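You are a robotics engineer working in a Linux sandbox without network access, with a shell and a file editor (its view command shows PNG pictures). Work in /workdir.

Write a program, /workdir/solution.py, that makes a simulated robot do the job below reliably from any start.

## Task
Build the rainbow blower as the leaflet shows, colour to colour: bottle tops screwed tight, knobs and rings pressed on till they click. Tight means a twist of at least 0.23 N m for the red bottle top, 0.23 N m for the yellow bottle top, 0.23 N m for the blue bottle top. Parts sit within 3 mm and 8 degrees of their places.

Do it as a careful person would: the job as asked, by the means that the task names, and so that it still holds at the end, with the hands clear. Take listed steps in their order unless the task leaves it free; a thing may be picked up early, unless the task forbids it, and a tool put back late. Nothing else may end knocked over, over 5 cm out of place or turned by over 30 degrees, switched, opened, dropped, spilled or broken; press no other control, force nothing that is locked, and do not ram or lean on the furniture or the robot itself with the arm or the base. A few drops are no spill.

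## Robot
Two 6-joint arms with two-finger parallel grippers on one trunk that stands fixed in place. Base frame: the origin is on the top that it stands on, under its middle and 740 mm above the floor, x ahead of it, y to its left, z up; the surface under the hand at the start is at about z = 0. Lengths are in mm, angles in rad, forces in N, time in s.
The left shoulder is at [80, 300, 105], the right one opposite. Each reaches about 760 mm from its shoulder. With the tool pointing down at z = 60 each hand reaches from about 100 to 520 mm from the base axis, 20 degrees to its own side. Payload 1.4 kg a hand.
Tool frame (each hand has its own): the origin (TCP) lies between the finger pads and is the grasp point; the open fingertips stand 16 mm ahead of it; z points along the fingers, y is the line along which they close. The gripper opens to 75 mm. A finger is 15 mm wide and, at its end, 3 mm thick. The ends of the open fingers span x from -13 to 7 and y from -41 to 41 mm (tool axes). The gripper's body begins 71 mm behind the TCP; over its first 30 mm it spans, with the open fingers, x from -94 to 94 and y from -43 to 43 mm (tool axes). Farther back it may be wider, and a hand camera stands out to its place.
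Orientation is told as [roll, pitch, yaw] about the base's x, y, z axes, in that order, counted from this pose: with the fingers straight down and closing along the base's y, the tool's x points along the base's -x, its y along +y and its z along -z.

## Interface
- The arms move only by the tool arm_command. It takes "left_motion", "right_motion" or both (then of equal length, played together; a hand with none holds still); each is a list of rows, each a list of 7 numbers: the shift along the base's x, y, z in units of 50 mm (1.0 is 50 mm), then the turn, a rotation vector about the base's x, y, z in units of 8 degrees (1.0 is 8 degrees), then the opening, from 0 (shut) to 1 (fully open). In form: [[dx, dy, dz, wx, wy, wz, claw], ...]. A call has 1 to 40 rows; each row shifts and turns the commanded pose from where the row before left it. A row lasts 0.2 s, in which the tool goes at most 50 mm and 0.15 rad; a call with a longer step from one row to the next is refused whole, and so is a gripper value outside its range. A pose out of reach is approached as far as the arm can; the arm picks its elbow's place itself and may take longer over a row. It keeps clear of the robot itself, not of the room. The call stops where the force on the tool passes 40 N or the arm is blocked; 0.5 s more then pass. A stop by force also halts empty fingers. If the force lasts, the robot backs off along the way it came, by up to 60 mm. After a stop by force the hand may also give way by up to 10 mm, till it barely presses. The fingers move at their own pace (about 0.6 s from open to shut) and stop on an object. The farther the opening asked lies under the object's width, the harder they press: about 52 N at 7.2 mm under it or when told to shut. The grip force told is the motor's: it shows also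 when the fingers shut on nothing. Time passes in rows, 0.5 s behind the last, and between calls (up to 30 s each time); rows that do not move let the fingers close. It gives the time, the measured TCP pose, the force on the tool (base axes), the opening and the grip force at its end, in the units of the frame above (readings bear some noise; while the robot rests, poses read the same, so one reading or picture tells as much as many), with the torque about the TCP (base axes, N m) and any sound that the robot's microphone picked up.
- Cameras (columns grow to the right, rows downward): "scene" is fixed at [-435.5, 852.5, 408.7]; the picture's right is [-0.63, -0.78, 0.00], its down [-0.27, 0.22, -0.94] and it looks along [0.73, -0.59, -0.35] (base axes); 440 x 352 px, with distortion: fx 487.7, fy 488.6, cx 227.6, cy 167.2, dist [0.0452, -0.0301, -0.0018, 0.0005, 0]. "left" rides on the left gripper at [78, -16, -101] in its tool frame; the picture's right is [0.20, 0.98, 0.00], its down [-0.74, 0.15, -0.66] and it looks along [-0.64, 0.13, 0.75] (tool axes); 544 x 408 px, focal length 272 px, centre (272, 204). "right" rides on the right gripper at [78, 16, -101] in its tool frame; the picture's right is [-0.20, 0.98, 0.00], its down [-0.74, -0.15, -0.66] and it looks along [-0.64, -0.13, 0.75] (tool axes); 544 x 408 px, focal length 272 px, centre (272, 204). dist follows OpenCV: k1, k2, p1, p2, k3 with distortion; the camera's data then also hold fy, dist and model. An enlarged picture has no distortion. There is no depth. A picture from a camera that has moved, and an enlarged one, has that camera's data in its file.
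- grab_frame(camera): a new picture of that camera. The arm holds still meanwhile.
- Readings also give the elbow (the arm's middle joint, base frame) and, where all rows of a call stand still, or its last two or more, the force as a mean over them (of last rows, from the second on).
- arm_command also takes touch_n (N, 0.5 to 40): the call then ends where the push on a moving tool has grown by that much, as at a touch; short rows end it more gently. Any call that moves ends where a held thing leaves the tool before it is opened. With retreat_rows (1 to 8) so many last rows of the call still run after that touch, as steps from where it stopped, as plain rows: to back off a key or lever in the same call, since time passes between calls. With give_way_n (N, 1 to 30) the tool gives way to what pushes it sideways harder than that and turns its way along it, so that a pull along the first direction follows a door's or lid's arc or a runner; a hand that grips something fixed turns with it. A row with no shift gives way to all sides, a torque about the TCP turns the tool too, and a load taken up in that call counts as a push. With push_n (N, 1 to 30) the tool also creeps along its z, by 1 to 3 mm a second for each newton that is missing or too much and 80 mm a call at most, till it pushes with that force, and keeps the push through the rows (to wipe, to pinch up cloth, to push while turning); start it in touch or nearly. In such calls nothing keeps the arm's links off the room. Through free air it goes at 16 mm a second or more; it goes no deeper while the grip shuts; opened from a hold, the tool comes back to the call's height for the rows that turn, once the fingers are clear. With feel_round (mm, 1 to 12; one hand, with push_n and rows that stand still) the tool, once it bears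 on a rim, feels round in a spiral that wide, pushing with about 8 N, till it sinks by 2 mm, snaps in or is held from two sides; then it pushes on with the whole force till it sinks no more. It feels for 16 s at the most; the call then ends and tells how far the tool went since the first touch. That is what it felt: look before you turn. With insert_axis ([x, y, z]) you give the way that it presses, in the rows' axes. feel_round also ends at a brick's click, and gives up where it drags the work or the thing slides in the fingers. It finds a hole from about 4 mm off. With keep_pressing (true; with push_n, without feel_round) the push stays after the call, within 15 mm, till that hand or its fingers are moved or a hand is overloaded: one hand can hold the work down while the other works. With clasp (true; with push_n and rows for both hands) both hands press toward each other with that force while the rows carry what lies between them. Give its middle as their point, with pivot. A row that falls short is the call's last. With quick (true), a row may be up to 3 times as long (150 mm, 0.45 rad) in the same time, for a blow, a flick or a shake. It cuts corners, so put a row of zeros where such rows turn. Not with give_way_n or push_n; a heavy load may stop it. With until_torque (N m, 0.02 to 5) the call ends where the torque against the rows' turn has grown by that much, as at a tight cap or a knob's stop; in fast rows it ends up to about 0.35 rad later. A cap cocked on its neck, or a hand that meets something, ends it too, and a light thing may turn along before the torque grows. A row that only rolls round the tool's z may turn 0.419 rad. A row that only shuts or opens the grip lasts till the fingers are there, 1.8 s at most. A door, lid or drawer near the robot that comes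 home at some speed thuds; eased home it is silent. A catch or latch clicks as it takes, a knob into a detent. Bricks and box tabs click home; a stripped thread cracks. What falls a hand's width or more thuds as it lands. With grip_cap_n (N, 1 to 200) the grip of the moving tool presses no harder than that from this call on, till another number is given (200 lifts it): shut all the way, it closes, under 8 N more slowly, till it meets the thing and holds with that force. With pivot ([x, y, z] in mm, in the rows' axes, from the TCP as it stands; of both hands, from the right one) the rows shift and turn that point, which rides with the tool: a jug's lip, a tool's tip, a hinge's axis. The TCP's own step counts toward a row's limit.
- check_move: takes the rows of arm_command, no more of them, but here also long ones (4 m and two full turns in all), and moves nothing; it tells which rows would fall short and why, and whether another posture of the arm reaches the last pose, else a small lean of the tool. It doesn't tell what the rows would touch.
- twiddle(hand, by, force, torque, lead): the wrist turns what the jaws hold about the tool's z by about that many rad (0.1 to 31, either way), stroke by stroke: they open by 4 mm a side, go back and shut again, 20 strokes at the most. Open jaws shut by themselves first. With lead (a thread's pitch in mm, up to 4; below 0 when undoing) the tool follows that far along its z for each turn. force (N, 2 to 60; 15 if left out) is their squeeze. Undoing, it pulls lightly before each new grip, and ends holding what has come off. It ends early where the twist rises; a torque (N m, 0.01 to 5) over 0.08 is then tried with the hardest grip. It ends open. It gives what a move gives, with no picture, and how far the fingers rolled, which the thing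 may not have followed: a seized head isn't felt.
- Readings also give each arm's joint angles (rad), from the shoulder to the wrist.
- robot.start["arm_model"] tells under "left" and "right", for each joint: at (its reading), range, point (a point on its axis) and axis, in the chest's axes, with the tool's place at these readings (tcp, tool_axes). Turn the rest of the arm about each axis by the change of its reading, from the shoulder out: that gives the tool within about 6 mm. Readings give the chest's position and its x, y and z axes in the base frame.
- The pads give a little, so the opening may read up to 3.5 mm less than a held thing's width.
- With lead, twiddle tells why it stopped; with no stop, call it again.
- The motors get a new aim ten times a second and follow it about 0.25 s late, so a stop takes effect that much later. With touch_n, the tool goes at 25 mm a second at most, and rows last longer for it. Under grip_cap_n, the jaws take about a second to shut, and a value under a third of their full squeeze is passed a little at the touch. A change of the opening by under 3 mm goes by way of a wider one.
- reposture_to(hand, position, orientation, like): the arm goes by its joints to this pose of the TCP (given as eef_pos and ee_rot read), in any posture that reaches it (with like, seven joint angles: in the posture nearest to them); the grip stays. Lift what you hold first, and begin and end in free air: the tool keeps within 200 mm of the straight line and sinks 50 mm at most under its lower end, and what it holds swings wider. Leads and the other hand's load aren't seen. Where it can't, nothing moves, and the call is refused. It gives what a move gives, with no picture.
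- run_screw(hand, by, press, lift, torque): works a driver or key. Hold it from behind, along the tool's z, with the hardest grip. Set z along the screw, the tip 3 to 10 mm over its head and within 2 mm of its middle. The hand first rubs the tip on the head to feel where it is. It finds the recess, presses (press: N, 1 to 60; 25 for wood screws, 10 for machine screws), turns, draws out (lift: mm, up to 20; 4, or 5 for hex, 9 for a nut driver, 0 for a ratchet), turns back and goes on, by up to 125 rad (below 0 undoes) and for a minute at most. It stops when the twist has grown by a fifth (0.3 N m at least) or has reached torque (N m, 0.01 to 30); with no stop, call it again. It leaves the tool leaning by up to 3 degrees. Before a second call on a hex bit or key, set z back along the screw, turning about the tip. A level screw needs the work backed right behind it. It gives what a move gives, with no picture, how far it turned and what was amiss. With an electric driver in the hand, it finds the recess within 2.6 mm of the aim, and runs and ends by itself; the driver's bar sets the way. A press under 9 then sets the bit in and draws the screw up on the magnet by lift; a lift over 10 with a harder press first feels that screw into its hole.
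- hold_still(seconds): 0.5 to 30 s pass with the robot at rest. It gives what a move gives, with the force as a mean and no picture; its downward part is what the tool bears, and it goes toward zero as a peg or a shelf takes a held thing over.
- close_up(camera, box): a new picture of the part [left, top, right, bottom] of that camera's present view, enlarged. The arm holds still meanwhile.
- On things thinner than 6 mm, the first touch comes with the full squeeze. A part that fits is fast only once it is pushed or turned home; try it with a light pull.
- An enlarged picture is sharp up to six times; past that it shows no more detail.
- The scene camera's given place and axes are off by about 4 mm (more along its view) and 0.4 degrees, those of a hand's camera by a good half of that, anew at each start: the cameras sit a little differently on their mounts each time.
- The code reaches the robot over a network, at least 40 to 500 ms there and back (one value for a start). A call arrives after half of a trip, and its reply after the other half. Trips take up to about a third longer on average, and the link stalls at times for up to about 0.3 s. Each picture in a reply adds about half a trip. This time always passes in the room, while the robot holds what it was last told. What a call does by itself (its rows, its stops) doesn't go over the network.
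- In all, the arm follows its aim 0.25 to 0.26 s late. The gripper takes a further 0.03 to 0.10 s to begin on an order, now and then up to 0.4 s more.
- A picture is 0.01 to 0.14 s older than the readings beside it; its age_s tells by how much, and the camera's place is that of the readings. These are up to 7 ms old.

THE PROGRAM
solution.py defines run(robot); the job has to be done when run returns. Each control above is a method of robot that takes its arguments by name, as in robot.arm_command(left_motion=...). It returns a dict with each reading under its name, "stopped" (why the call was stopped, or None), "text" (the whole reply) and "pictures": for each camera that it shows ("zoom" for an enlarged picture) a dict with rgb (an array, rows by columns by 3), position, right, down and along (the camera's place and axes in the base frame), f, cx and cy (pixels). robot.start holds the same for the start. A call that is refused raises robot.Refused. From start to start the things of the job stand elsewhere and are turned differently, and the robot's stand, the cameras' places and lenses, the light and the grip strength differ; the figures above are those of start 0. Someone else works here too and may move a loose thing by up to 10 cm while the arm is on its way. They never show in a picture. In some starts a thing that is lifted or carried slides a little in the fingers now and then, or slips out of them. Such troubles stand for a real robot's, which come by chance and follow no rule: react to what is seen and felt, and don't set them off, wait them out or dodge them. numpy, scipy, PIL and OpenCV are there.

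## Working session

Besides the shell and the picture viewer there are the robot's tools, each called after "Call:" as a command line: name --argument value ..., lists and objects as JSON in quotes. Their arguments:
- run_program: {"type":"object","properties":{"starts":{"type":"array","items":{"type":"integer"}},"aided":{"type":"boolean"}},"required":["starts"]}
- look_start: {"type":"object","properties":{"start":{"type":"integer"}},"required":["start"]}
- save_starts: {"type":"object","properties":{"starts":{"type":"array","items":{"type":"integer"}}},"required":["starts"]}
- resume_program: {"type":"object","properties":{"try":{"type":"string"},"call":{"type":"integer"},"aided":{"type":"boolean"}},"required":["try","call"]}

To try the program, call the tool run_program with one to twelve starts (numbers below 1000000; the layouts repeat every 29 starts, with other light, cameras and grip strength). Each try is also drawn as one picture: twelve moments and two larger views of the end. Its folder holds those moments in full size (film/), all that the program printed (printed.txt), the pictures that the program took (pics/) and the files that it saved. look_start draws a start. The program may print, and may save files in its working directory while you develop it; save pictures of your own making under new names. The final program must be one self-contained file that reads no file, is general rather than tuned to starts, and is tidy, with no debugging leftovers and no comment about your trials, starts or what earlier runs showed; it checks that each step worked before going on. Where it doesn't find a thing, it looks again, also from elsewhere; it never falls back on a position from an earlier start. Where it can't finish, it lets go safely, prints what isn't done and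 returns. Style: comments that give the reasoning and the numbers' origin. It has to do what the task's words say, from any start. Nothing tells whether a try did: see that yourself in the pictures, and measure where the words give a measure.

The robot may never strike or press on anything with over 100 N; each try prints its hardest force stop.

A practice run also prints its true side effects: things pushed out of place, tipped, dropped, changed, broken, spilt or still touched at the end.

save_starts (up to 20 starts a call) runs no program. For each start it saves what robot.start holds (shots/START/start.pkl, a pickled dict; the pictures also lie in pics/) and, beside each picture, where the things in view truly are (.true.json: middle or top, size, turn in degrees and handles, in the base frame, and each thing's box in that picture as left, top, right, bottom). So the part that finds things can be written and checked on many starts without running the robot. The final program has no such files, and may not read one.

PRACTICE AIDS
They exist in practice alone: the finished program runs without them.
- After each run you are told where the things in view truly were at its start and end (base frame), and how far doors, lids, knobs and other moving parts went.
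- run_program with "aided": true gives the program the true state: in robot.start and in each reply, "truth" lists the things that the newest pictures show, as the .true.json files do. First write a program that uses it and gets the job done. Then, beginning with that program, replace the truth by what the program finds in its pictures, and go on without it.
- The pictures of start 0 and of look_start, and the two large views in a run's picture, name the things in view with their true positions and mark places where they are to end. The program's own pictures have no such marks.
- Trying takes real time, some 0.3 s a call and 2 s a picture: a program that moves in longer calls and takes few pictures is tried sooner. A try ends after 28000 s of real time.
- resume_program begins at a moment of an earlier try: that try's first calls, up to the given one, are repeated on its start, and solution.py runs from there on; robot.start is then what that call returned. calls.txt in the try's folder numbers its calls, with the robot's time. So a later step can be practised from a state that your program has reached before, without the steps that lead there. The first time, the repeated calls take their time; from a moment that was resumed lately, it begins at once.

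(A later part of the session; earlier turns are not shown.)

Call:
run_program --starts '[0,1,3,4,6,8,11,12,13,15,19,21]' --aided true

```text
start 0: the program ran to its end; ended at 1098 s after 794 calls; force stops 0; side effects: none; picture: runs/020_start0/film.png
truly, at the start (base frame, mm): air box middle [309.0, 223.0, 23.0], turned -94.0 degrees; check valve middle [152.0, 439.0, 14.0], turned -10.0 degrees; red terry pad middle [261.0, -152.0, 7.0], turned 54.0 degrees; check valve middle [135.0, 576.0, 14.0], turned 124.0 degrees; yellow terry pad middle [421.0, -127.0, 7.0], turned -45.0 degrees; check valve middle [343.0, 529.0, 14.0], turned 175.0 degrees; blue terry pad middle [540.0, 328.0, 7.0], turned 107.0 degrees; red tap knob middle [189.0, -19.0, 10.0], turned -176.0 degrees; red bottle top middle [174.0, 278.0, 42.0], turned -159.0 degrees; red clamp ring middle [335.0, 436.0, 11.0], turned -141.0 degrees; yellow tap knob middle [317.0, -59.0, 10.0], turned -84.0 degrees; yellow bottle top middle [124.0, 31.0, 42.0], turned 133.0 degrees; yellow clamp ring middle [67.0, 481.0, 11.0], turned 15.0 degrees; blue tap knob middle [110.0, -39.0, 10.0], turned 144.0 degrees; blue bottle top middle [484.0, 31.0, 42.0], turned 80.0 degrees; blue clamp ring middle [422.0, 543.0, 11.0], turned 27.0 degrees
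truly, at the end (base frame, mm): air box middle [310.0, 222.0, 23.0], turned -95.0 degrees; check valve middle [332.0, 229.0, 46.0], turned -112.0 degrees; red terry pad middle [341.0, 325.0, 119.0], turned 139.0 degrees; check valve middle [325.0, 135.0, 46.0], turned 5.0 degrees; yellow terry pad middle [333.0, 230.0, 119.0], turned -43.0 degrees; check valve middle [340.0, 324.0, 46.0], turned 132.0 degrees; blue terry pad middle [325.0, 135.0, 119.0], turned 66.0 degrees; red tap knob middle [281.0, 329.0, 42.0], turned -91.0 degrees; red bottle top middle [340.0, 325.0, 77.0], turned -64.0 degrees; red clamp ring middle [340.0, 325.0, 119.0], turned -167.0 degrees; yellow tap knob middle [273.0, 235.0, 42.0], turned -52.0 degrees; yellow bottle top middle [332.0, 230.0, 77.0], turned -159.0 degrees; yellow clamp ring middle [332.0, 230.0, 119.0], turned -110.0 degrees; blue bottle top middle [325.0, 135.0, 77.0], turned 153.0 degrees; blue clamp ring middle [325.0, 135.0, 119.0], turned -44.0 degrees; bottle top holder middle [445.0, 250.0, 11.0], turned -90.0 degrees
yellow bottle: the yellow bottle top is not where it was | yellow pad: the yellow terry pad is not where it was | The blower is built.
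real 1450 cpu 74 sim 1098 calls 794

start 1: the program ran to its end; ended at 940 s after 722 calls; force stops 0; side effects: none; picture: runs/020_start1/film.png
truly, at the start (base frame, mm): air box middle [276.0, -40.0, 23.0], turned -95.0 degrees; red terry pad middle [95.0, -134.0, 7.0], turned 177.0 degrees; check valve middle [100.0, 9.0, 14.0], turned -10.0 degrees; yellow terry pad middle [467.0, -391.0, 7.0], turned 83.0 degrees; check valve middle [152.0, 25.0, 14.0], turned -2.0 degrees; blue terry pad middle [184.0, -364.0, 7.0], turned 153.0 degrees; red tap knob middle [254.0, -257.0, 10.0], turned -123.0 degrees; red bottle top middle [472.0, 58.0, 42.0], turned 36.0 degrees; red clamp ring middle [355.0, 285.0, 11.0], turned 178.0 degrees; yellow tap knob middle [318.0, -236.0, 10.0], turned 110.0 degrees; yellow bottle top middle [481.0, -171.0, 42.0], turned -115.0 degrees; yellow clamp ring middle [310.0, 378.0, 11.0], turned -149.0 degrees; blue tap knob middle [408.0, -286.0, 10.0], turned 55.0 degrees; blue bottle top middle [260.0, 241.0, 42.0], turned -98.0 degrees; bottle top holder middle [395.0, -50.0, 11.0], turned -90.0 degrees; leaflet middle [641.0, -21.0, 133.0], turned -86.0 degrees
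truly, at the end (base frame, mm): air box middle [275.0, -40.0, 23.0], turned -95.0 degrees; red terry pad middle [305.0, 62.0, 119.0], turned -164.0 degrees; check valve middle [290.0, -126.0, 46.0], turned -54.0 degrees; yellow terry pad middle [297.0, -32.0, 119.0], turned 140.0 degrees; check valve middle [297.0, -33.0, 46.0], turned -32.0 degrees; blue terry pad middle [290.0, -127.0, 119.0], turned -106.0 degrees; red tap knob middle [246.0, 67.0, 42.0], turned -74.0 degrees; red bottle top middle [305.0, 63.0, 77.0], turned 90.0 degrees; red clamp ring middle [305.0, 63.0, 119.0], turned 131.0 degrees; yellow tap knob middle [239.0, -27.0, 42.0], turned 152.0 degrees; yellow bottle top middle [297.0, -32.0, 77.0], turned -33.0 degrees; yellow clamp ring middle [297.0, -32.0, 119.0], turned 133.0 degrees; blue tap knob middle [231.0, -122.0, 42.0], turned 95.0 degrees; blue bottle top middle [290.0, -127.0, 77.0], turned -129.0 degrees; blue clamp ring middle [290.0, -127.0, 119.0], turned 141.0 degrees; bottle top holder middle [395.0, -50.0, 11.0], turned -90.0 degrees
The blower is built.
real 1299 cpu 55 sim 940 calls 722

start 3: the program ran to its end; ended at 166 s after 140 calls; force stops 0; side effects: none; picture: runs/020_start3/film.png
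truly, at the start (base frame, mm): air box middle [310.0, -147.0, 23.0], turned -98.0 degrees; check valve middle [492.0, 112.0, 14.0], turned 151.0 degrees; red terry pad middle [160.0, -377.0, 7.0], turned 61.0 degrees; check valve middle [216.0, 154.0, 14.0], turned 164.0 degrees; yellow terry pad middle [352.0, -378.0, 7.0], turned -23.0 degrees; check valve middle [213.0, 238.0, 14.0], turned 105.0 degrees; blue terry pad middle [207.0, -462.0, 7.0], turned -159.0 degrees; red bottle top middle [135.0, -182.0, 42.0], turned -178.0 degrees; red clamp ring middle [375.0, 84.0, 11.0], turned 64.0 degrees; yellow tap knob middle [525.0, -475.0, 10.0], turned 21.0 degrees; yellow bottle top middle [455.0, -394.0, 42.0], turned -101.0 degrees; yellow clamp ring middle [139.0, -43.0, 11.0], turned 128.0 degrees; blue tap knob middle [313.0, -536.0, 10.0], turned -155.0 degrees; blue bottle top middle [517.0, -162.0, 42.0], turned -1.0 degrees; blue clamp ring middle [383.0, 232.0, 11.0], turned 31.0 degrees; bottle top holder middle [445.0, -150.0, 11.0], turned -90.0 degrees
truly, at the end (base frame, mm): air box middle [310.0, -147.0, 23.0], turned -98.0 degrees; check valve middle [492.0, 112.0, 14.0], turned 151.0 degrees; red terry pad middle [160.0, -377.0, 7.0], turned 61.0 degrees; check valve middle [216.0, 154.0, 14.0], turned 164.0 degrees; yellow terry pad middle [352.0, -378.0, 7.0], turned -23.0 degrees; check valve middle [213.0, 238.0, 14.0], turned 105.0 degrees; blue terry pad middle [207.0, -462.0, 7.0], turned -159.0 degrees; red bottle top middle [135.0, -182.0, 42.0], turned -178.0 degrees; red clamp ring middle [375.0, 84.0, 11.0], turned 64.0 degrees; yellow tap knob middle [275.0, -132.0, 42.0], turned 133.0 degrees; yellow bottle top middle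 [455.0, -394.0, 42.0], turned -101.0 degrees; yellow clamp ring middle [139.0, -43.0, 11.0], turned 128.0 degrees; blue tap knob middle [262.0, -226.0, 42.0], turned -93.0 degrees; blue bottle top middle [517.0, -162.0, 42.0], turned -1.0 degrees; blue clamp ring middle [383.0, 232.0, 11.0], turned 31.0 degrees; bottle top holder middle [445.0, -150.0, 11.0], turned -90.0 degrees
red knob: neither arm can get it to its place | red knob: neither arm can get it to its place | red knob: neither arm can get it to its place | red knob: neither arm can get it to its place | yellow knob: the right hand is held up short of its aim | red knob: neither arm can get it to its place | re
real 278 cpu 22 sim 166 calls 140

start 4: the program ran to its end; ended at 757 s after 519 calls; force stops 0; side effects: none; picture: runs/020_start4/film.png
truly, at the start (base frame, mm): air box middle [308.0, -74.0, 23.0], turned -95.0 degrees; check valve middle [323.0, 245.0, 14.0], turned 173.0 degrees; red terry pad middle [115.0, -178.0, 7.0], turned -37.0 degrees; check valve middle [334.0, 382.0, 14.0], turned 63.0 degrees; yellow terry pad middle [185.0, -286.0, 7.0], turned -22.0 degrees; check valve middle [375.0, 162.0, 14.0], turned -159.0 degrees; blue terry pad middle [368.0, -338.0, 7.0], turned 33.0 degrees; red tap knob middle [197.0, -88.0, 10.0], turned -167.0 degrees; red bottle top middle [436.0, -32.0, 48.0], turned -94.0 degrees; red clamp ring middle [428.0, 254.0, 11.0], turned -43.0 degrees; yellow tap knob middle [243.0, -419.0, 10.0], turned -173.0 degrees; yellow bottle top middle [146.0, 16.0, 42.0], turned -9.0 degrees; yellow clamp ring middle [121.0, 146.0, 11.0], turned -39.0 degrees; blue tap knob middle [487.0, -264.0, 10.0], turned -79.0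 degrees; blue bottle top middle [495.0, 36.0, 42.0], turned -75.0 degrees; blue clamp ring middle [181.0, 256.0, 11.0], turned -157.0 degrees
truly, at the end (base frame, mm): air box middle [308.0, -74.0, 23.0], turned -95.0 degrees; check valve middle [339.0, 28.0, 46.0], turned 143.0 degrees; red terry pad middle [115.0, -178.0, 7.0], turned -37.0 degrees; check valve middle [331.0, -65.0, 46.0], turned -4.0 degrees; yellow terry pad middle [185.0, -286.0, 7.0], turned -22.0 degrees; check valve middle [323.0, -160.0, 46.0], turned 165.0 degrees; blue terry pad middle [368.0, -338.0, 7.0], turned 33.0 degrees; red tap knob middle [280.0, 34.0, 42.0], turned -164.0 degrees; red bottle top middle [339.0, 29.0, 77.0], turned -31.0 degrees; red clamp ring middle [428.0, 254.0, 11.0], turned -43.0 degrees; yellow tap knob middle [272.0, -61.0, 42.0], turned -96.0 degrees; yellow bottle top middle [331.0, -66.0, 77.0], turned 78.0 degrees; yellow clamp ring middle [121.0, 146.0, 11.0], turned -39.0 degrees; blue tap knob middle [264.0, -155.0, 42.0], turned -47.0 degrees; blue bottle top middle [162.0, 34.0, 42.0], turned -76.0 degrees; blue clamp ring middle [181.0, 256.0, 11.0], turned -157.0 degrees
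blue bottle: the blue bottle top is not where it was | blue bottle: the blue bottle top is not where it was | blue bottle: neither arm can get it to its place | blue bottle: neither arm can get it to its place | blue bottle: neither arm can get it to its place | blue bottle: neither arm can get it t
real 989 cpu 64 sim 757 calls 519

start 6: the program ran to its end; ended at 750 s after 567 calls; force stops 0; side effects: none; picture: runs/020_start6/film.png
truly, at the start (base frame, mm): air box middle [326.0, 100.0, 23.0], turned -88.0 degrees; check valve middle [508.0, 53.0, 14.0], turned 173.0 degrees; red terry pad middle [403.0, -281.0, 7.0], turned 20.0 degrees; check valve middle [318.0, 334.0, 14.0], turned 95.0 degrees; yellow terry pad middle [410.0, -139.0, 7.0], turned -167.0 degrees; check valve middle [266.0, 308.0, 14.0], turned -153.0 degrees; blue terry pad middle [177.0, -178.0, 7.0], turned -22.0 degrees; red tap knob middle [406.0, -201.0, 10.0], turned 1.0 degrees; red bottle top middle [134.0, -67.0, 42.0], turned 35.0 degrees; red clamp ring middle [305.0, 486.0, 11.0], turned 88.0 degrees; yellow tap knob middle [479.0, -176.0, 10.0], turned 136.0 degrees; yellow bottle top middle [314.0, -287.0, 42.0], turned -155.0 degrees; yellow clamp ring middle [204.0, 159.0, 11.0], turned -81.0 degrees; blue tap knob middle [276.0, -169.0, 10.0], turned -154.0 degrees; blue bottle top middle [491.0, 237.0, 42.0], turned -69.0 degrees; blue clamp ring middle [393.0, 375.0, 11.0], turned 13.0 degrees
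truly, at the end (base frame, mm): air box middle [327.0, 100.0, 23.0], turned -89.0 degrees; check valve middle [350.0, 15.0, 46.0], turned 151.0 degrees; red terry pad middle [403.0, -281.0, 7.0], turned 20.0 degrees; yellow terry pad middle [410.0, -139.0, 7.0], turned -167.0 degrees; check valve middle [348.0, 110.0, 46.0], turned 155.0 degrees; blue terry pad middle [177.0, -178.0, 7.0], turned -22.0 degrees; red tap knob middle [288.0, 204.0, 42.0], turned 11.0 degrees; red bottle top middle [347.0, 205.0, 77.0], turned -179.0 degrees; yellow tap knob middle [290.0, 109.0, 42.0], turned -178.0 degrees; yellow bottle top middle [282.0, -142.0, 42.0], turned 43.0 degrees; yellow clamp ring middle [204.0, 159.0, 11.0], turned -81.0 degrees; blue tap knob middle [292.0, 14.0, 42.0], turned -131.0 degrees; blue bottle top middle [351.0, 15.0, 77.0], turned -45.0 degrees; bottle top holder middle [445.0, 50.0, 11.0], turned -90.0 degrees
red knob: the red knob sits 7 mm and 3 degrees off | yellow bottle: the yellow bottle top is not where it was | yellow bottle: the yellow bottle top is not where it was | yellow bottle: the yellow bottle top is not where it was | yellow bottle: neither arm can get it to its place | yellow bottle: ne
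real 985 cpu 62 sim 750 calls 567

start 8: the program ran to its end; ended at 761 s after 541 calls; force stops 0; side effects: none; picture: runs/020_start8/film.png
truly, at the start (base frame, mm): air box middle [300.0, 40.0, 23.0], turned -90.0 degrees; check valve middle [140.0, 364.0, 14.0], turned -131.0 degrees; red terry pad middle [162.0, -17.0, 7.0], turned 159.0 degrees; check valve middle [72.0, 140.0, 14.0], turned -112.0 degrees; yellow terry pad middle [255.0, -164.0, 7.0], turned -131.0 degrees; check valve middle [518.0, 189.0, 14.0], turned 4.0 degrees; blue terry pad middle [262.0, -317.0, 7.0], turned 89.0 degrees; red tap knob middle [468.0, -223.0, 10.0], turned 45.0 degrees; red bottle top middle [505.0, -147.0, 42.0], turned 104.0 degrees; red clamp ring middle [424.0, 290.0, 11.0], turned 179.0 degrees; yellow tap knob middle [403.0, -166.0, 10.0], turned -151.0 degrees; yellow bottle top middle [382.0, 157.0, 42.0], turned -163.0 degrees; yellow clamp ring middle [159.0, 133.0, 11.0], turned -151.0 degrees; blue tap knob middle [182.0, -102.0, 10.0], turned -128.0 degrees; blue bottle top middle [528.0, 374.0, 42.0], turned -175.0 degrees; blue clamp ring middle [269.0, 264.0, 11.0], turned 99.0 degrees
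truly, at the end (base frame, mm): air box middle [300.0, 40.0, 23.0], turned -90.0 degrees; check valve middle [322.0, -45.0, 46.0], turned -35.0 degrees; red terry pad middle [162.0, -17.0, 7.0], turned 159.0 degrees; check valve middle [322.0, 50.0, 46.0], turned -89.0 degrees; yellow terry pad middle [255.0, -164.0, 7.0], turned -131.0 degrees; check valve middle [322.0, 145.0, 46.0], turned 18.0 degrees; blue terry pad middle [262.0, -317.0, 7.0], turned 89.0 degrees; red tap knob middle [263.0, 145.0, 42.0], turned 120.0 degrees; red bottle top middle [322.0, 145.0, 77.0], turned 169.0 degrees; red clamp ring middle [424.0, 290.0, 11.0], turned 179.0 degrees; yellow tap knob middle [263.0, 50.0, 42.0], turned -113.0 degrees; yellow bottle top middle [385.0, 139.0, 41.0], turned -168.0 degrees; yellow clamp ring middle [159.0, 133.0, 11.0], turned -151.0 degrees; blue tap knob middle [263.0, -45.0, 42.0], turned -136.0 degrees; blue bottle top middle [322.0, -45.0, 77.0], turned 163.0 degrees; blue clamp ring middle [269.0, 264.0, 11.0], turned 99.0 degrees
yellow valve: the check valve is not where it was | blue valve: the left hand is held up short of its aim | blue valve: the left hand is held up short of its aim | blue valve: the check valve is not where it was | red bottle: the right hand is held up short of its aim | red bottle: there is nowhere 
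real 1011 cpu 80 sim 761 calls 541

start 11: the program ran to its end; ended at 1134 s after 834 calls; force stops 0; side effects: none; picture: runs/020_start11/film.png
truly, at the start (base frame, mm): air box middle [328.0, 67.0, 23.0], turned -93.0 degrees; check valve middle [316.0, 381.0, 14.0], turned -10.0 degrees; red terry pad middle [266.0, -202.0, 7.0], turned -94.0 degrees; check valve middle [342.0, 440.0, 14.0], turned 9.0 degrees; yellow terry pad middle [351.0, -200.0, 7.0], turned 31.0 degrees; check valve middle [133.0, 171.0, 14.0], turned -124.0 degrees; blue terry pad middle [146.0, -100.0, 7.0], turned 175.0 degrees; red tap knob middle [346.0, -321.0, 10.0], turned -110.0 degrees; red bottle top middle [451.0, -194.0, 42.0], turned 84.0 degrees; red clamp ring middle [469.0, 406.0, 11.0], turned 128.0 degrees; yellow tap knob middle [209.0, -280.0, 10.0], turned 156.0 degrees; yellow bottle top middle [480.0, 256.0, 42.0], turned 66.0 degrees; yellow clamp ring middle [331.0, 275.0, 11.0], turned -113.0 degrees; blue tap knob middle [153.0, -29.0, 10.0], turned -170.0 degrees; blue bottle top middle [172.0, 81.0, 42.0], turned 151.0 degrees; blue clamp ring middle [157.0, 424.0, 11.0], turned 170.0 degrees
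truly, at the end (base frame, mm): air box middle [323.0, 58.0, 23.0], turned -91.0 degrees; red terry pad middle [346.0, 163.0, 119.0], turned -40.0 degrees; yellow terry pad middle [345.0, 67.0, 119.0], turned 69.0 degrees; check valve middle [344.0, -28.0, 46.0], turned -150.0 degrees; blue terry pad middle [344.0, -28.0, 119.0], turned 160.0 degrees; red tap knob middle [287.0, 163.0, 42.0], turned -36.0 degrees; red clamp ring middle [346.0, 162.0, 119.0], turned 92.0 degrees; yellow tap knob middle [286.0, 68.0, 42.0], turned -104.0 degrees; yellow clamp ring middle [345.0, 67.0, 119.0], turned -144.0 degrees; blue tap knob middle [285.0, -27.0, 42.0], turned 165.0 degrees; blue bottle top middle [344.0, -28.0, 77.0], turned -179.0 degrees; blue clamp ring middle [344.0, -28.0, 119.0], turned 13.0 degrees; bottle top holder middle [445.0, 50.0, 11.0], turned -90.0 degrees
red pad: the red terry pad is not where it was | The blower is built.
real 1509 cpu 69 sim 1134 calls 834

start 12: the program ran to its end; ended at 1197 s after 767 calls; force stops 0; side effects: none; picture: runs/020_start12/film.png
truly, at the start (base frame, mm): air box middle [198.0, -124.0, 23.0], turned 179.0 degrees; check valve middle [93.0, 183.0, 14.0], turned -67.0 degrees; check valve middle [512.0, 14.0, 14.0], turned 22.0 degrees; yellow terry pad middle [556.0, -311.0, 7.0], turned 174.0 degrees; check valve middle [255.0, -17.0, 14.0], turned -15.0 degrees; blue terry pad middle [346.0, -313.0, 7.0], turned -169.0 degrees; red tap knob middle [195.0, -259.0, 10.0], turned -52.0 degrees; red bottle top middle [531.0, 233.0, 42.0], turned 67.0 degrees; red clamp ring middle [295.0, 357.0, 11.0], turned -149.0 degrees; yellow tap knob middle [333.0, -425.0, 10.0],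 turned -87.0 degrees; yellow bottle top middle [526.0, -84.0, 42.0], turned 174.0 degrees; yellow clamp ring middle [269.0, 98.0, 11.0], turned 131.0 degrees; blue tap knob middle [364.0, 42.0, 10.0], turned 103.0 degrees; blue bottle top middle [532.0, -174.0, 42.0], turned -39.0 degrees; blue clamp ring middle [268.0, 201.0, 11.0], turned -48.0 degrees; bottle top holder middle [445.0, -50.0, 11.0], turned -90.0 degrees
truly, at the end (base frame, mm): air box middle [198.0, -126.0, 23.0], turned 180.0 degrees; check valve middle [113.0, -147.0, 46.0], turned 16.0 degrees; red terry pad middle [303.0, -149.0, 119.0], turned 105.0 degrees; check valve middle [207.0, -147.0, 46.0], turned -24.0 degrees; yellow terry pad middle [208.0, -148.0, 119.0], turned -132.0 degrees; check valve middle [302.0, -148.0, 46.0], turned -38.0 degrees; blue terry pad middle [113.0, -147.0, 119.0], turned -84.0 degrees; red tap knob middle [303.0, -90.0, 42.0], turned 1.0 degrees; red bottle top middle [303.0, -149.0, 77.0], turned 56.0 degrees; red clamp ring middle [303.0, -149.0, 119.0], turned 130.0 degrees; yellow tap knob middle [208.0, -89.0, 42.0], turned 2.0 degrees; yellow bottle top middle [208.0, -148.0, 77.0], turned -87.0 degrees; yellow clamp ring middle [208.0, -148.0, 119.0], turned 114.0 degrees; blue tap knob middle [113.0, -89.0, 42.0], turned 50.0 degrees; blue bottle top middle [113.0, -148.0, 77.0], turned 137.0 degrees; blue clamp ring middle [113.0, -148.0, 119.0], turned -127.0 degrees
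yellow valve: the check valve is not where it was | blue valve: the right hand is held up short of its aim | blue bottle: the blue bottle top is not where it was | The blower is built.
real 1663 cpu 62 sim 1197 calls 767

start 13: the program ran to its end; ended at 1032 s after 774 calls; force stops 0; side effects: none; picture: runs/020_start13/film.png
truly, at the start (base frame, mm): air box middle [331.0, -12.0, 23.0], turned -91.0 degrees; check valve middle [198.0, 238.0, 14.0], turned 141.0 degrees; red terry pad middle [269.0, -396.0, 7.0], turned 166.0 degrees; check valve middle [204.0, 58.0, 14.0], turned -180.0 degrees; yellow terry pad middle [168.0, -197.0, 7.0], turned -10.0 degrees; check valve middle [269.0, 299.0, 14.0], turned 90.0 degrees; blue terry pad middle [350.0, -376.0, 7.0], turned 164.0 degrees; red tap knob middle [534.0, -217.0, 10.0], turned -46.0 degrees; red bottle top middle [508.0, 213.0, 42.0], turned 42.0 degrees; red clamp ring middle [119.0, 146.0, 11.0], turned 14.0 degrees; yellow tap knob middle [515.0, -99.0, 10.0], turned -104.0 degrees; yellow bottle top middle [364.0, -278.0, 42.0], turned 100.0 degrees; yellow clamp ring middle [400.0, 230.0, 11.0], turned -108.0 degrees; blue tap knob middle [157.0, -2.0, 10.0], turned -70.0 degrees; blue bottle top middle [526.0, 8.0, 42.0], turned -145.0 degrees; blue clamp ring middle [280.0, 213.0, 11.0], turned 146.0 degrees
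truly, at the end (base frame, mm): air box middle [332.0, -13.0, 23.0], turned -92.0 degrees; check valve middle [354.0, -4.0, 46.0], turned 94.0 degrees; red terry pad middle [357.0, 92.0, 119.0], turned -171.0 degrees; check valve middle [351.0, -99.0, 46.0], turned 148.0 degrees; yellow terry pad middle [354.0, -4.0, 119.0], turned -50.0 degrees; blue terry pad middle [351.0, -99.0, 119.0], turned -145.0 degrees; red tap knob middle [298.0, 93.0, 42.0], turned 6.0 degrees; red bottle top middle [357.0, 91.0, 77.0], turned 69.0 degrees; red clamp ring middle [357.0, 91.0, 119.0], turned 22.0 degrees; yellow tap knob middle [295.0, -2.0, 42.0], turned -77.0 degrees; yellow bottle top middle [354.0, -4.0, 77.0], turned -176.0 degrees; yellow clamp ring middle [354.0, -4.0, 119.0], turned -146.0 degrees; blue tap knob middle [292.0, -97.0, 42.0], turned -100.0 degrees; blue bottle top middle [351.0, -99.0, 77.0], turned -90.0 degrees; blue clamp ring middle [351.0, -99.0, 119.0], turned 114.0 degrees; bottle top holder middle [445.0, -50.0, 11.0], turned -90.0 degrees
red pad: the red terry pad is not where it was | The blower is built.
real 1397 cpu 65 sim 1032 calls 774

start 15: the program ran to its end; ended at 1391 s after 865 calls; force stops 0; side effects: none; picture: runs/020_start15/film.png
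truly, at the start (base frame, mm): air box middle [242.0, 69.0, 23.0], turned -91.0 degrees; check valve middle [299.0, 309.0, 14.0], turned -107.0 degrees; red terry pad middle [201.0, -231.0, 7.0], turned 86.0 degrees; check valve middle [475.0, 322.0, 14.0], turned 34.0 degrees; yellow terry pad middle [396.0, -107.0, 7.0], turned 158.0 degrees; check valve middle [132.0, 256.0, 14.0], turned -26.0 degrees; blue terry pad middle [135.0, -69.0, 7.0], turned -100.0 degrees; red bottle top middle [367.0, 7.0, 26.0], turned 145.0 degrees; red clamp ring middle [379.0, 314.0, 11.0], turned -74.0 degrees; yellow tap knob middle [198.0, -118.0, 10.0], turned 150.0 degrees; yellow bottle top middle [107.0, 78.0, 42.0], turned 139.0 degrees; yellow clamp ring middle [50.0, 487.0, 11.0], turned 66.0 degrees; blue tap knob middle [302.0, -192.0, 10.0], turned 58.0 degrees; blue bottle top middle [462.0, 413.0, 42.0], turned -63.0 degrees; blue clamp ring middle [204.0, 383.0, 11.0], turned -18.0 degrees; bottle top holder middle [414.0, 131.0, 11.0], turned -80.0 degrees
truly, at the end (base frame, mm): air box middle [246.0, 67.0, 23.0], turned -93.0 degrees; check valve middle [269.0, 76.0, 46.0], turned -154.0 degrees; red terry pad middle [273.0, 171.0, 119.0], turned 91.0 degrees; yellow terry pad middle [268.0, 76.0, 119.0], turned -166.0 degrees; check valve middle [264.0, -19.0, 46.0], turned 156.0 degrees; blue terry pad middle [263.0, -19.0, 119.0], turned -111.0 degrees; red tap knob middle [214.0, 173.0, 42.0], turned 70.0 degrees; red bottle top middle [273.0, 171.0, 77.0], turned 121.0 degrees; red clamp ring middle [273.0, 171.0, 119.0], turned -110.0 degrees; yellow tap knob middle [209.0, 79.0, 42.0], turned 162.0 degrees; yellow bottle top middle [268.0,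 76.0, 77.0], turned -153.0 degrees; yellow clamp ring middle [268.0, 76.0, 119.0], turned -99.0 degrees; blue tap knob middle [205.0, -16.0, 42.0], turned 92.0 degrees; blue bottle top middle [264.0, -19.0, 77.0], turned -82.0 degrees; blue clamp ring middle [264.0, -19.0, 119.0], turned -139.0 degrees; bottle top holder middle [414.0, 131.0, 11.0], turned -80.0 degrees
red knob: the left arm has no free way | blue valve: the left hand is held up short of its aim | blue valve: the left hand is held up short of its aim | The blower is built.
real 1767 cpu 85 sim 1391 calls 865

start 19: the program ran to its end; ended at 1043 s after 775 calls; force stops 0; side effects: none; picture: runs/020_start19/film.png
truly, at the start (base frame, mm): air box middle [317.0, -31.0, 23.0], turned -83.0 degrees; check valve middle [452.0, 138.0, 14.0], turned -94.0 degrees; red terry pad middle [276.0, -315.0, 7.0], turned -112.0 degrees; check valve middle [128.0, 159.0, 14.0], turned 137.0 degrees; yellow terry pad middle [162.0, -137.0, 7.0], turned -21.0 degrees; check valve middle [276.0, 297.0, 14.0], turned 115.0 degrees; blue terry pad middle [273.0, -229.0, 7.0], turned -166.0 degrees; red tap knob middle [160.0, -261.0, 10.0], turned -11.0 degrees; red bottle top middle [418.0, -342.0, 42.0], turned 40.0 degrees; red clamp ring middle [443.0, 232.0, 11.0], turned -92.0 degrees; yellow tap knob middle [66.0, -165.0, 10.0], turned -71.0 degrees; yellow bottle top middle [490.0, 59.0, 42.0], turned -91.0 degrees; yellow clamp ring middle [135.0, -34.0, 11.0], turned -62.0 degrees; blue tap knob middle [358.0, -443.0, 10.0], turned 102.0 degrees; blue bottle top middle [484.0, -224.0, 42.0], turned 172.0 degrees; blue clamp ring middle [345.0, 177.0, 11.0], turned -179.0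 degrees
truly, at the end (base frame, mm): air box middle [319.0, -30.0, 23.0], turned -82.0 degrees; red terry pad middle [326.0, 77.0, 119.0], turned -28.0 degrees; check valve middle [352.0, -111.0, 46.0], turned 82.0 degrees; yellow terry pad middle [339.0, -18.0, 119.0], turned -12.0 degrees; blue terry pad middle [352.0, -111.0, 119.0], turned -144.0 degrees; red tap knob middle [268.0, 69.0, 42.0], turned 7.0 degrees; red clamp ring middle [326.0, 77.0, 119.0], turned -124.0 degrees; yellow tap knob middle [281.0, -25.0, 42.0], turned -86.0 degrees; yellow clamp ring middle [339.0, -17.0, 119.0], turned -128.0 degrees; blue tap knob middle [293.0, -119.0, 42.0], turned 170.0 degrees; blue bottle top middle [352.0, -112.0, 77.0], turned -87.0 degrees; blue clamp ring middle [352.0, -112.0, 119.0], turned -171.0 degrees; bottle top holder middle [449.0, -33.0, 11.0], turned -86.0 degrees
red bottle: the right hand is held up short of its aim | yellow ring: the yellow clamp ring is not where it was | The blower is built.
real 1397 cpu 64 sim 1043 calls 775

start 21: the program ran to its end; ended at 184 s after 117 calls; force stops 0; side effects: none; picture: runs/020_start21/film.png
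truly, at the start (base frame, mm): air box middle [195.0, 62.0, 23.0], turned -69.0 degrees; check valve middle [199.0, 282.0, 14.0], turned -6.0 degrees; red terry pad middle [337.0, -169.0, 7.0], turned -16.0 degrees; check valve middle [421.0, 278.0, 14.0], turned 127.0 degrees; yellow terry pad middle [320.0, -276.0, 7.0], turned 82.0 degrees; check valve middle [396.0, 373.0, 14.0], turned -1.0 degrees; blue terry pad middle [158.0, -178.0, 7.0], turned -133.0 degrees; red tap knob middle [233.0, -166.0, 10.0], turned -114.0 degrees; red bottle top middle [398.0, 67.0, 48.0], turned -86.0 degrees; red clamp ring middle [318.0, 389.0, 11.0], turned -91.0 degrees; yellow tap knob middle [499.0, -87.0, 10.0], turned 151.0 degrees; yellow bottle top middle [526.0, -2.0, 42.0], turned -20.0 degrees; yellow clamp ring middle [298.0, 279.0, 11.0], turned 60.0 degrees; blue tap knob middle [56.0, -181.0, 10.0], turned 89.0 degrees; blue bottle top middle [509.0, 140.0, 42.0], turned -94.0 degrees; blue clamp ring middle [163.0, 399.0, 11.0], turned -104.0 degrees
truly, at the end (base frame, mm): air box middle [195.0, 62.0, 23.0], turned -69.0 degrees; check valve middle [199.0, 282.0, 14.0], turned -6.0 degrees; red terry pad middle [337.0, -169.0, 7.0], turned -16.0 degrees; check valve middle [421.0, 278.0, 14.0], turned 127.0 degrees; yellow terry pad middle [320.0, -276.0, 7.0], turned 82.0 degrees; check valve middle [396.0, 373.0, 14.0], turned -1.0 degrees; blue terry pad middle [158.0, -178.0, 7.0], turned -133.0 degrees; red tap knob middle [122.0, 146.0, 42.0], turned -62.0 degrees; red bottle top middle [398.0, 67.0, 48.0], turned -86.0 degrees; red clamp ring middle [318.0, 389.0, 11.0], turned -91.0 degrees; yellow tap knob middle [156.0, 58.0, 42.0], turned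 -144.0 degrees; yellow bottle top middle [526.0, -2.0, 42.0], turned -20.0 degrees; yellow clamp ring middle [298.0, 279.0, 11.0], turned 60.0 degrees; blue tap knob middle [56.0, -181.0, 10.0], turned 89.0 degrees; blue bottle top middle [509.0, 140.0, 42.0], turned -94.0 degrees; blue clamp ring middle [163.0, 399.0, 11.0], turned -104.0 degrees
blue knob: neither arm can get it to its place | blue knob: neither arm can get it to its place | blue knob: neither arm can get it to its place | blue knob: neither arm can get it to its place | blue knob: neither arm can get it to its place | blue knob: neither arm can get it to its place | blue k
real 272 cpu 21 sim 183 calls 117
```

```bash
cd /workdir; cat tools/seg.sh; for s in 0 1 3 4 6 8 11 12 13 15 19 21; do echo "== $s"; grep -h "TROUBLE\|dropped\|moved\|anyhow\|felt\|Not done" runs/020_start$s/out.txt | cut -c1-170 | uniq -f3 | head -24; done
```

```text
#!/bin/bash
# seg.sh run from to [exclude-regex]
awk -F'[][]' -v lo=$2 -v hi=$3 '{split($2,a," "); if (a[1]>=lo && a[1]<=hi) print}' /workdir/runs/$1/out.txt | grep -vE "${4:-trim|settle|turn}" | sed -E 's/^\[ *([0-9]+) +[0-9.]+\] +\.? ?/\1 /' | cut -c1-140
== 0
[  49   80.4]   . anyhow yellow clamp ring [(0.12, 105, 35), (0.12, 60, 26), (0.12, 60, 26), (0.11, 90, 30), (0.11, 90, 30)] [[-0.49, 0.84, -0.25], [318.91, 73.39, 34.69]
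[  52   85.6]   . anyhow yellow clamp ring [(0.16, 2, 1), (0.13, 104, 35), (0.11, 140, 36), (0.11, 30, 15), (0.11, 90, 30)] [[0.03, 0.01, 1.0], [332.55, 106.79, 1.25]]
[  58  100.4]   . anyhow yellow clamp ring [(0.1, 86, 30), (0.1, 140, 36), (0.09, 30, 15), (0.09, 105, 35), (0.09, 140, 36)] [[0.42, 0.91, 0.06], [304.38, 77.61, 29.89]]
[  63  114.8]   . anyhow yellow clamp ring [(1.97, 0, 1), (1.04, 30, 4), (1.0, 55, 11), (0.96, 28, 4), (0.94, 29, 10)] [[0.0, -0.0, 1.0], [65.55, 480.44, 0.64]]
[  83  143.4]   . felt [0.58, -0.45, 1.49] [-2.3, -1.4, -1.1] snap stopped in row 2 (left hand): it sank and bears again, or is held from two sides; the commanded pose is
[ 348  480.5] TROUBLE yellow bottle: the yellow bottle top is not where it was
[ 351  483.2]   . anyhow yellow bottle top [(1.95, 80, 13), (1.93, 80, 13), (1.93, 80, 13), (1.9, 80, 13), (1.88, 100, 35)] [[0.87, 0.45, 0.18], [121.31, 24.25, 13.07]]
[ 632  898.0] TROUBLE yellow pad: the yellow terry pad is not where it was
[ 636  906.2]   . anyhow yellow terry pad [(2.04, 2, 1), (2.03, 2, 1), (2.03, 2, 1), (2.03, 2, 1), (2.03, 2, 1)] [[-0.03, -0.02, 1.0], [420.85, -127.68, 1.45]]
[ 697  991.5]   . felt [-0.83, 1.01, 79.78] [-2.5, -0.6, 8.6]  None , 0.0, 1.831, 1.482, 1.58, 0.016]
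== 1
[ 601  811.6]   . felt [-0.87, -0.09, 80.52] [1.2, -0.8, 11.4]  None  0.0, 1.531, 1.105, 1.58, 0.024]
== 3
[  46   70.2] TROUBLE red knob: neither arm can get it to its place
[  60   89.7] TROUBLE yellow knob: the right hand is held up short of its aim
[ 139  163.7] TROUBLE red knob: neither arm can get it to its place
[ 140  165.9] Not done: red knob, red valve, yellow valve, blue valve, red bottle, yellow bottle, blue bottle, red pad, yellow pad, blue pad, red ring, yellow ring, blue 
== 4
[ 159  213.5]   . felt [0.78, 3.35, -1.18] [0.0, -0.1, 0.3]  stopped in row 2 (left hand): it sank and bears again, or is held from two sides; the commanded pose is now t
[ 464  664.3] TROUBLE blue bottle: the blue bottle top is not where it was
[ 467  666.9]   . anyhow blue bottle top [(1.88, 100, 37), (1.85, 101, 38), (1.82, 100, 37), (1.81, 80, 16), (0.49, 141, 75)] [[0.99, 0.01, -0.17], [442.89, -68.24, 37.02
[ 515  746.6] TROUBLE blue bottle: the blue bottle top is not where it was
[ 518  749.3]   . anyhow blue bottle top [(1.94, 180, 81), (1.92, 179, 80), (1.92, 179, 80), (1.92, 179, 80), (1.9, 179, 80)] [[0.0, -0.01, -1.0], [163.39, 37.23, 80.65]]
[ 518  749.3] TROUBLE blue bottle: neither arm can get it to its place
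[ 519  757.0] Not done: blue bottle, red pad, yellow pad, blue pad, red ring, yellow ring, blue ring
== 6
[  93  131.7] TROUBLE red knob: the red knob sits 7 mm and 3 degrees off
[ 379  464.9] TROUBLE yellow bottle: the yellow bottle top is not where it was
[ 382  468.3]   . anyhow yellow bottle top [(1.87, 101, 38), (1.86, 79, 19), (1.86, 79, 13), (1.51, 105, 43), (1.4, 89, 28)] [[0.05, 0.98, -0.19], [313.82, -304.86, 37.62
[ 405  505.8] TROUBLE yellow bottle: the yellow bottle top is not where it was
[ 408  508.7]   . anyhow yellow bottle top [(1.25, 161, 73), (0.99, 16, -8), (0.98, 28, 5), (0.72, 163, 81), (0.68, 133, 85)] [[0.22, -0.25, -0.94], [156.3, -54.18, 73.35
[ 409  508.7]   . anyhow yellow bottle top [(1.86, 100, 41), (1.19, 84, 37), (1.01, 69, 14), (0.94, 65, 15), (0.63, 135, 81)] [[-0.18, -0.97, -0.18], [180.32, 7.55, 41.1]
[ 434  553.8] TROUBLE yellow bottle: the yellow bottle top is not where it was
[ 437  558.1]   . anyhow yellow bottle top [(1.92, 179, 80), (1.9, 179, 80), (1.89, 179, 79), (1.85, 179, 80), (1.24, 0, -45)] [[0.01, 0.01, -1.0], [283.15, -145.18, 79.5
[ 437  558.1] TROUBLE yellow bottle: neither arm can get it to its place
[ 567  750.0] Not done: yellow bottle, red pad, yellow pad, blue pad, red ring, yellow ring, blue ring
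== 8
[  55   91.7]   . anyhow yellow bottle top [(1.01, 119, 74), (0.58, 73, 11), (0.56, 71, 21), (0.55, 77, 18), (0.35, 103, 36)] [[0.86, 0.12, -0.49], [338.93, 151.8, 74.29]
[  58   96.8]   . anyhow yellow bottle top [(0.94, 99, 52), (0.9, 80, 34), (0.74, 77, 18), (0.7, 91, 43), (0.6, 121, 68)] [[0.98, -0.12, -0.16], [339.85, 161.34, 51.6]]
[  61  102.3]   . anyhow yellow bottle top [(0.96, 80, 34), (0.96, 99, 52), (0.77, 76, 16), (0.66, 89, 44), (0.6, 124, 70)] [[-0.97, 0.15, 0.18], [455.99, 144.76, 33.88]]
[  62  102.3]   . anyhow yellow bottle top [(1.38, 32, 3), (1.37, 32, 3), (1.04, 149, 104), (0.5, 148, 84), (0.43, 155, 83)] [[-0.52, 0.02, 0.85], [407.77, 156.03, 3.34]]
[  84  138.4]   . felt [1.09, -1.62, 1.91] [-0.8, -0.2, -0.3] snap stopped in row 2 (right hand): it sank and bears again, or is held from two sides; the commanded pose i
[ 109  164.3]   . felt [1.89, -0.36, 1.65] [1.3, 0.8, 0.7] snap stopped in row 2 (right hand): it sank and bears again, or is held from two sides; the commanded pose is n
[ 169  223.6] TROUBLE yellow valve: the check valve is not where it was
[ 173  230.7]   . anyhow check valve [(1.65, 1, -9), (1.65, 2, -8), (1.19, 50, 11), (1.15, 50, 12), (0.97, 52, 23)] [[0.02, 0.02, 1.0], [152.33, 288.55, -8.6]]
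[ 218  283.6] TROUBLE blue valve: the left hand is held up short of its aim
[ 231  300.0] TROUBLE blue valve: the check valve is not where it was
[ 235  306.3]   . anyhow check valve [(1.59, 2, -9), (1.18, 50, 11), (1.12, 50, 14), (0.95, 52, 22), (0.91, 12, -15)] [[0.02, 0.02, 1.0], [153.42, 288.96, -9.21]]
[ 238  317.7]   . moved check valve [-5.06, -7.66, 8.38] 0.85 82
[ 311  400.4] TROUBLE red bottle: the right hand is held up short of its aim
[ 313  402.4] TROUBLE red bottle: there is nowhere to put the red bottle top
[ 317  406.5] TROUBLE Withdrawing: there is nowhere to put the red bottle top
[ 343  442.7] TROUBLE yellow bottle: the yellow bottle top is not where it was
[ 346  447.7]   . anyhow yellow bottle top [(1.79, 33, 6), (1.78, 33, 6), (1.77, 33, 6), (1.55, 149, 84), (1.4, 147, 110)] [[-0.55, 0.03, 0.83], [406.67, 158.59, 5.72]]
[ 346  447.7] TROUBLE yellow bottle: neither arm can get it to its place
[ 541  760.9] Not done: yellow bottle, red pad, yellow pad, blue pad, red ring, yellow ring, blue ring
== 11
[  74  128.9]   . felt [-7.2, 5.54, 12.44] [-2.1, -1.9, 9.4]  None 424, 0.466, 1.354, -0.206]
[ 104  161.0]   . moved yellow knob [-4.16, -6.92, -0.92] 0.99 87
[ 640  887.3] TROUBLE red pad: the red terry pad is not where it was
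[ 644  894.6]   . anyhow red terry pad [(2.04, 2, 1), (2.04, 2, 2), (2.04, 2, 2), (2.04, 2, 2), (2.04, 2, 2)] [[-0.0, 0.04, 1.0], [264.93, -201.56, 1.24]]
[ 670  941.0]   . felt [2.73, 9.84, 84.02] [-4.4, 0.3, 11.1]  None  1.836, 1.494, 1.574, -0.005]
[ 689  975.3]   . felt [0.53, 1.37, 82.35] [-6.3, 3.0, 11.6]  None , 1.834, 1.494, 1.574, -0.003]
== 12
[ 162  229.1] TROUBLE yellow valve: the check valve is not where it was
[ 165  232.4]   . anyhow check valve [(1.82, 1, -4), (1.82, 1, -3), (1.64, 4, 2), (1.53, 7, 3), (1.52, 8, 3)] [[0.01, 0.01, 1.0], [515.87, 17.76, -3.86]]
[ 206  293.4] TROUBLE blue valve: the right hand is held up short of its aim
[ 451  704.9] TROUBLE blue bottle: the blue bottle top is not where it was
[ 454  707.6]   . anyhow blue bottle top [(1.99, 1, 0), (1.99, 0, -1), (1.58, 167, 86), (1.57, 167, 86), (1.54, 166, 84)] [[0.01, -0.0, 1.0], [534.02, -174.75, -0.46]]
[ 608  970.5]   . felt [-0.07, 1.21, 79.42] [-2.4, -1.2, 10.8]  None 101, 1.068, 1.546, -0.014]
[ 740 1153.9]   . felt [-0.44, 6.64, 80.77] [0.4, 0.5, 1.7]  stopped in row 2 (left hand): it sank and bears again, or is held from two sides; the commanded pose is now t
== 13
[ 592  811.0] TROUBLE red pad: the red terry pad is not where it was
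[ 595  814.2]   . anyhow red terry pad [(2.03, 1, 1), (2.03, 1, 1), (2.03, 1, 1), (2.03, 1, 1), (2.03, 1, 1)] [[0.02, 0.01, 1.0], [258.5, -309.05, 1.21]]
[ 621  863.9]   . felt [0.57, 2.89, 80.19] [-2.3, -3.7, 10.0]  None 0.0, 1.121, 0.963, 1.524, -0.086]
[ 648  898.8]   . felt [1.88, 0.92, 82.15] [0.3, 0.3, -0.2]  stopped in row 2 (right hand): it sank and bears again, or is held from two sides; the commanded pose is now 
== 15
[  49   91.8]   . anyhow red bottle top [(1.98, 90, 21), (1.98, 90, 20), (1.88, 90, 20), (1.85, 89, 22), (1.42, 98, 35)] [[-0.57, -0.82, -0.0], [392.39, 40.27, 21.5]]
[  50   91.8]   . anyhow yellow clamp ring [(0.11, 106, 34), (0.11, 105, 35), (0.1, 90, 30), (0.1, 90, 30), (0.1, 90, 30)] [[0.84, 0.48, -0.27], [261.24, -65.74, 34.34]]
[  53  102.5]   . anyhow yellow clamp ring [(0.11, 90, 30), (0.09, 90, 30), (0.09, 106, 34), (0.09, 90, 30), (0.09, 60, 26)] [[1.0, 0.0, 0.0], [256.37, -60.28, 30.25]]
[  56  109.8]   . anyhow yellow clamp ring [(0.09, 60, 26), (0.09, 105, 35), (0.08, 88, 30), (0.08, 90, 30), (0.08, 60, 26)] [[-0.75, -0.43, 0.5], [274.84, -56.95, 26.2]]
[  60  121.6]   . anyhow yellow clamp ring [(1.74, 1, 1), (1.04, 34, 11), (1.01, 144, 29), (0.96, 31, 11), (0.96, 53, 10)] [[0.0, -0.01, 1.0], [48.54, 488.61, 0.85]]
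[ 124  221.3] TROUBLE red knob: the left arm has no free way
[ 264  402.4] TROUBLE blue valve: the left hand is held up short of its aim
[ 356  544.8]   . moved red bottle top [1.16, -22.23, -0.25] 1.0 132
[ 713 1189.0]   . felt [-3.22, -1.63, 79.36] [-0.5, -2.9, 12.6]  None 62, 0.826, 1.384, -0.145]
== 19
[ 245  292.3] TROUBLE red bottle: the right hand is held up short of its aim
[ 708  952.4] TROUBLE yellow ring: the yellow clamp ring is not where it was
[ 712  960.8]   . anyhow yellow clamp ring [(1.97, 1, 0), (1.49, 179, 21), (1.3, 86, 16), (0.98, 97, 18), (0.9, 91, 16)] [[0.0, 0.01, 1.0], [76.62, -78.06, -0.22]]
== 21
[ 115  177.1] TROUBLE blue knob: neither arm can get it to its place
[ 117  183.4] Not done: blue knob, red valve, yellow valve, blue valve, red bottle, yellow bottle, blue bottle, red pad, yellow pad, blue pad, red ring, yellow ring, blue
```

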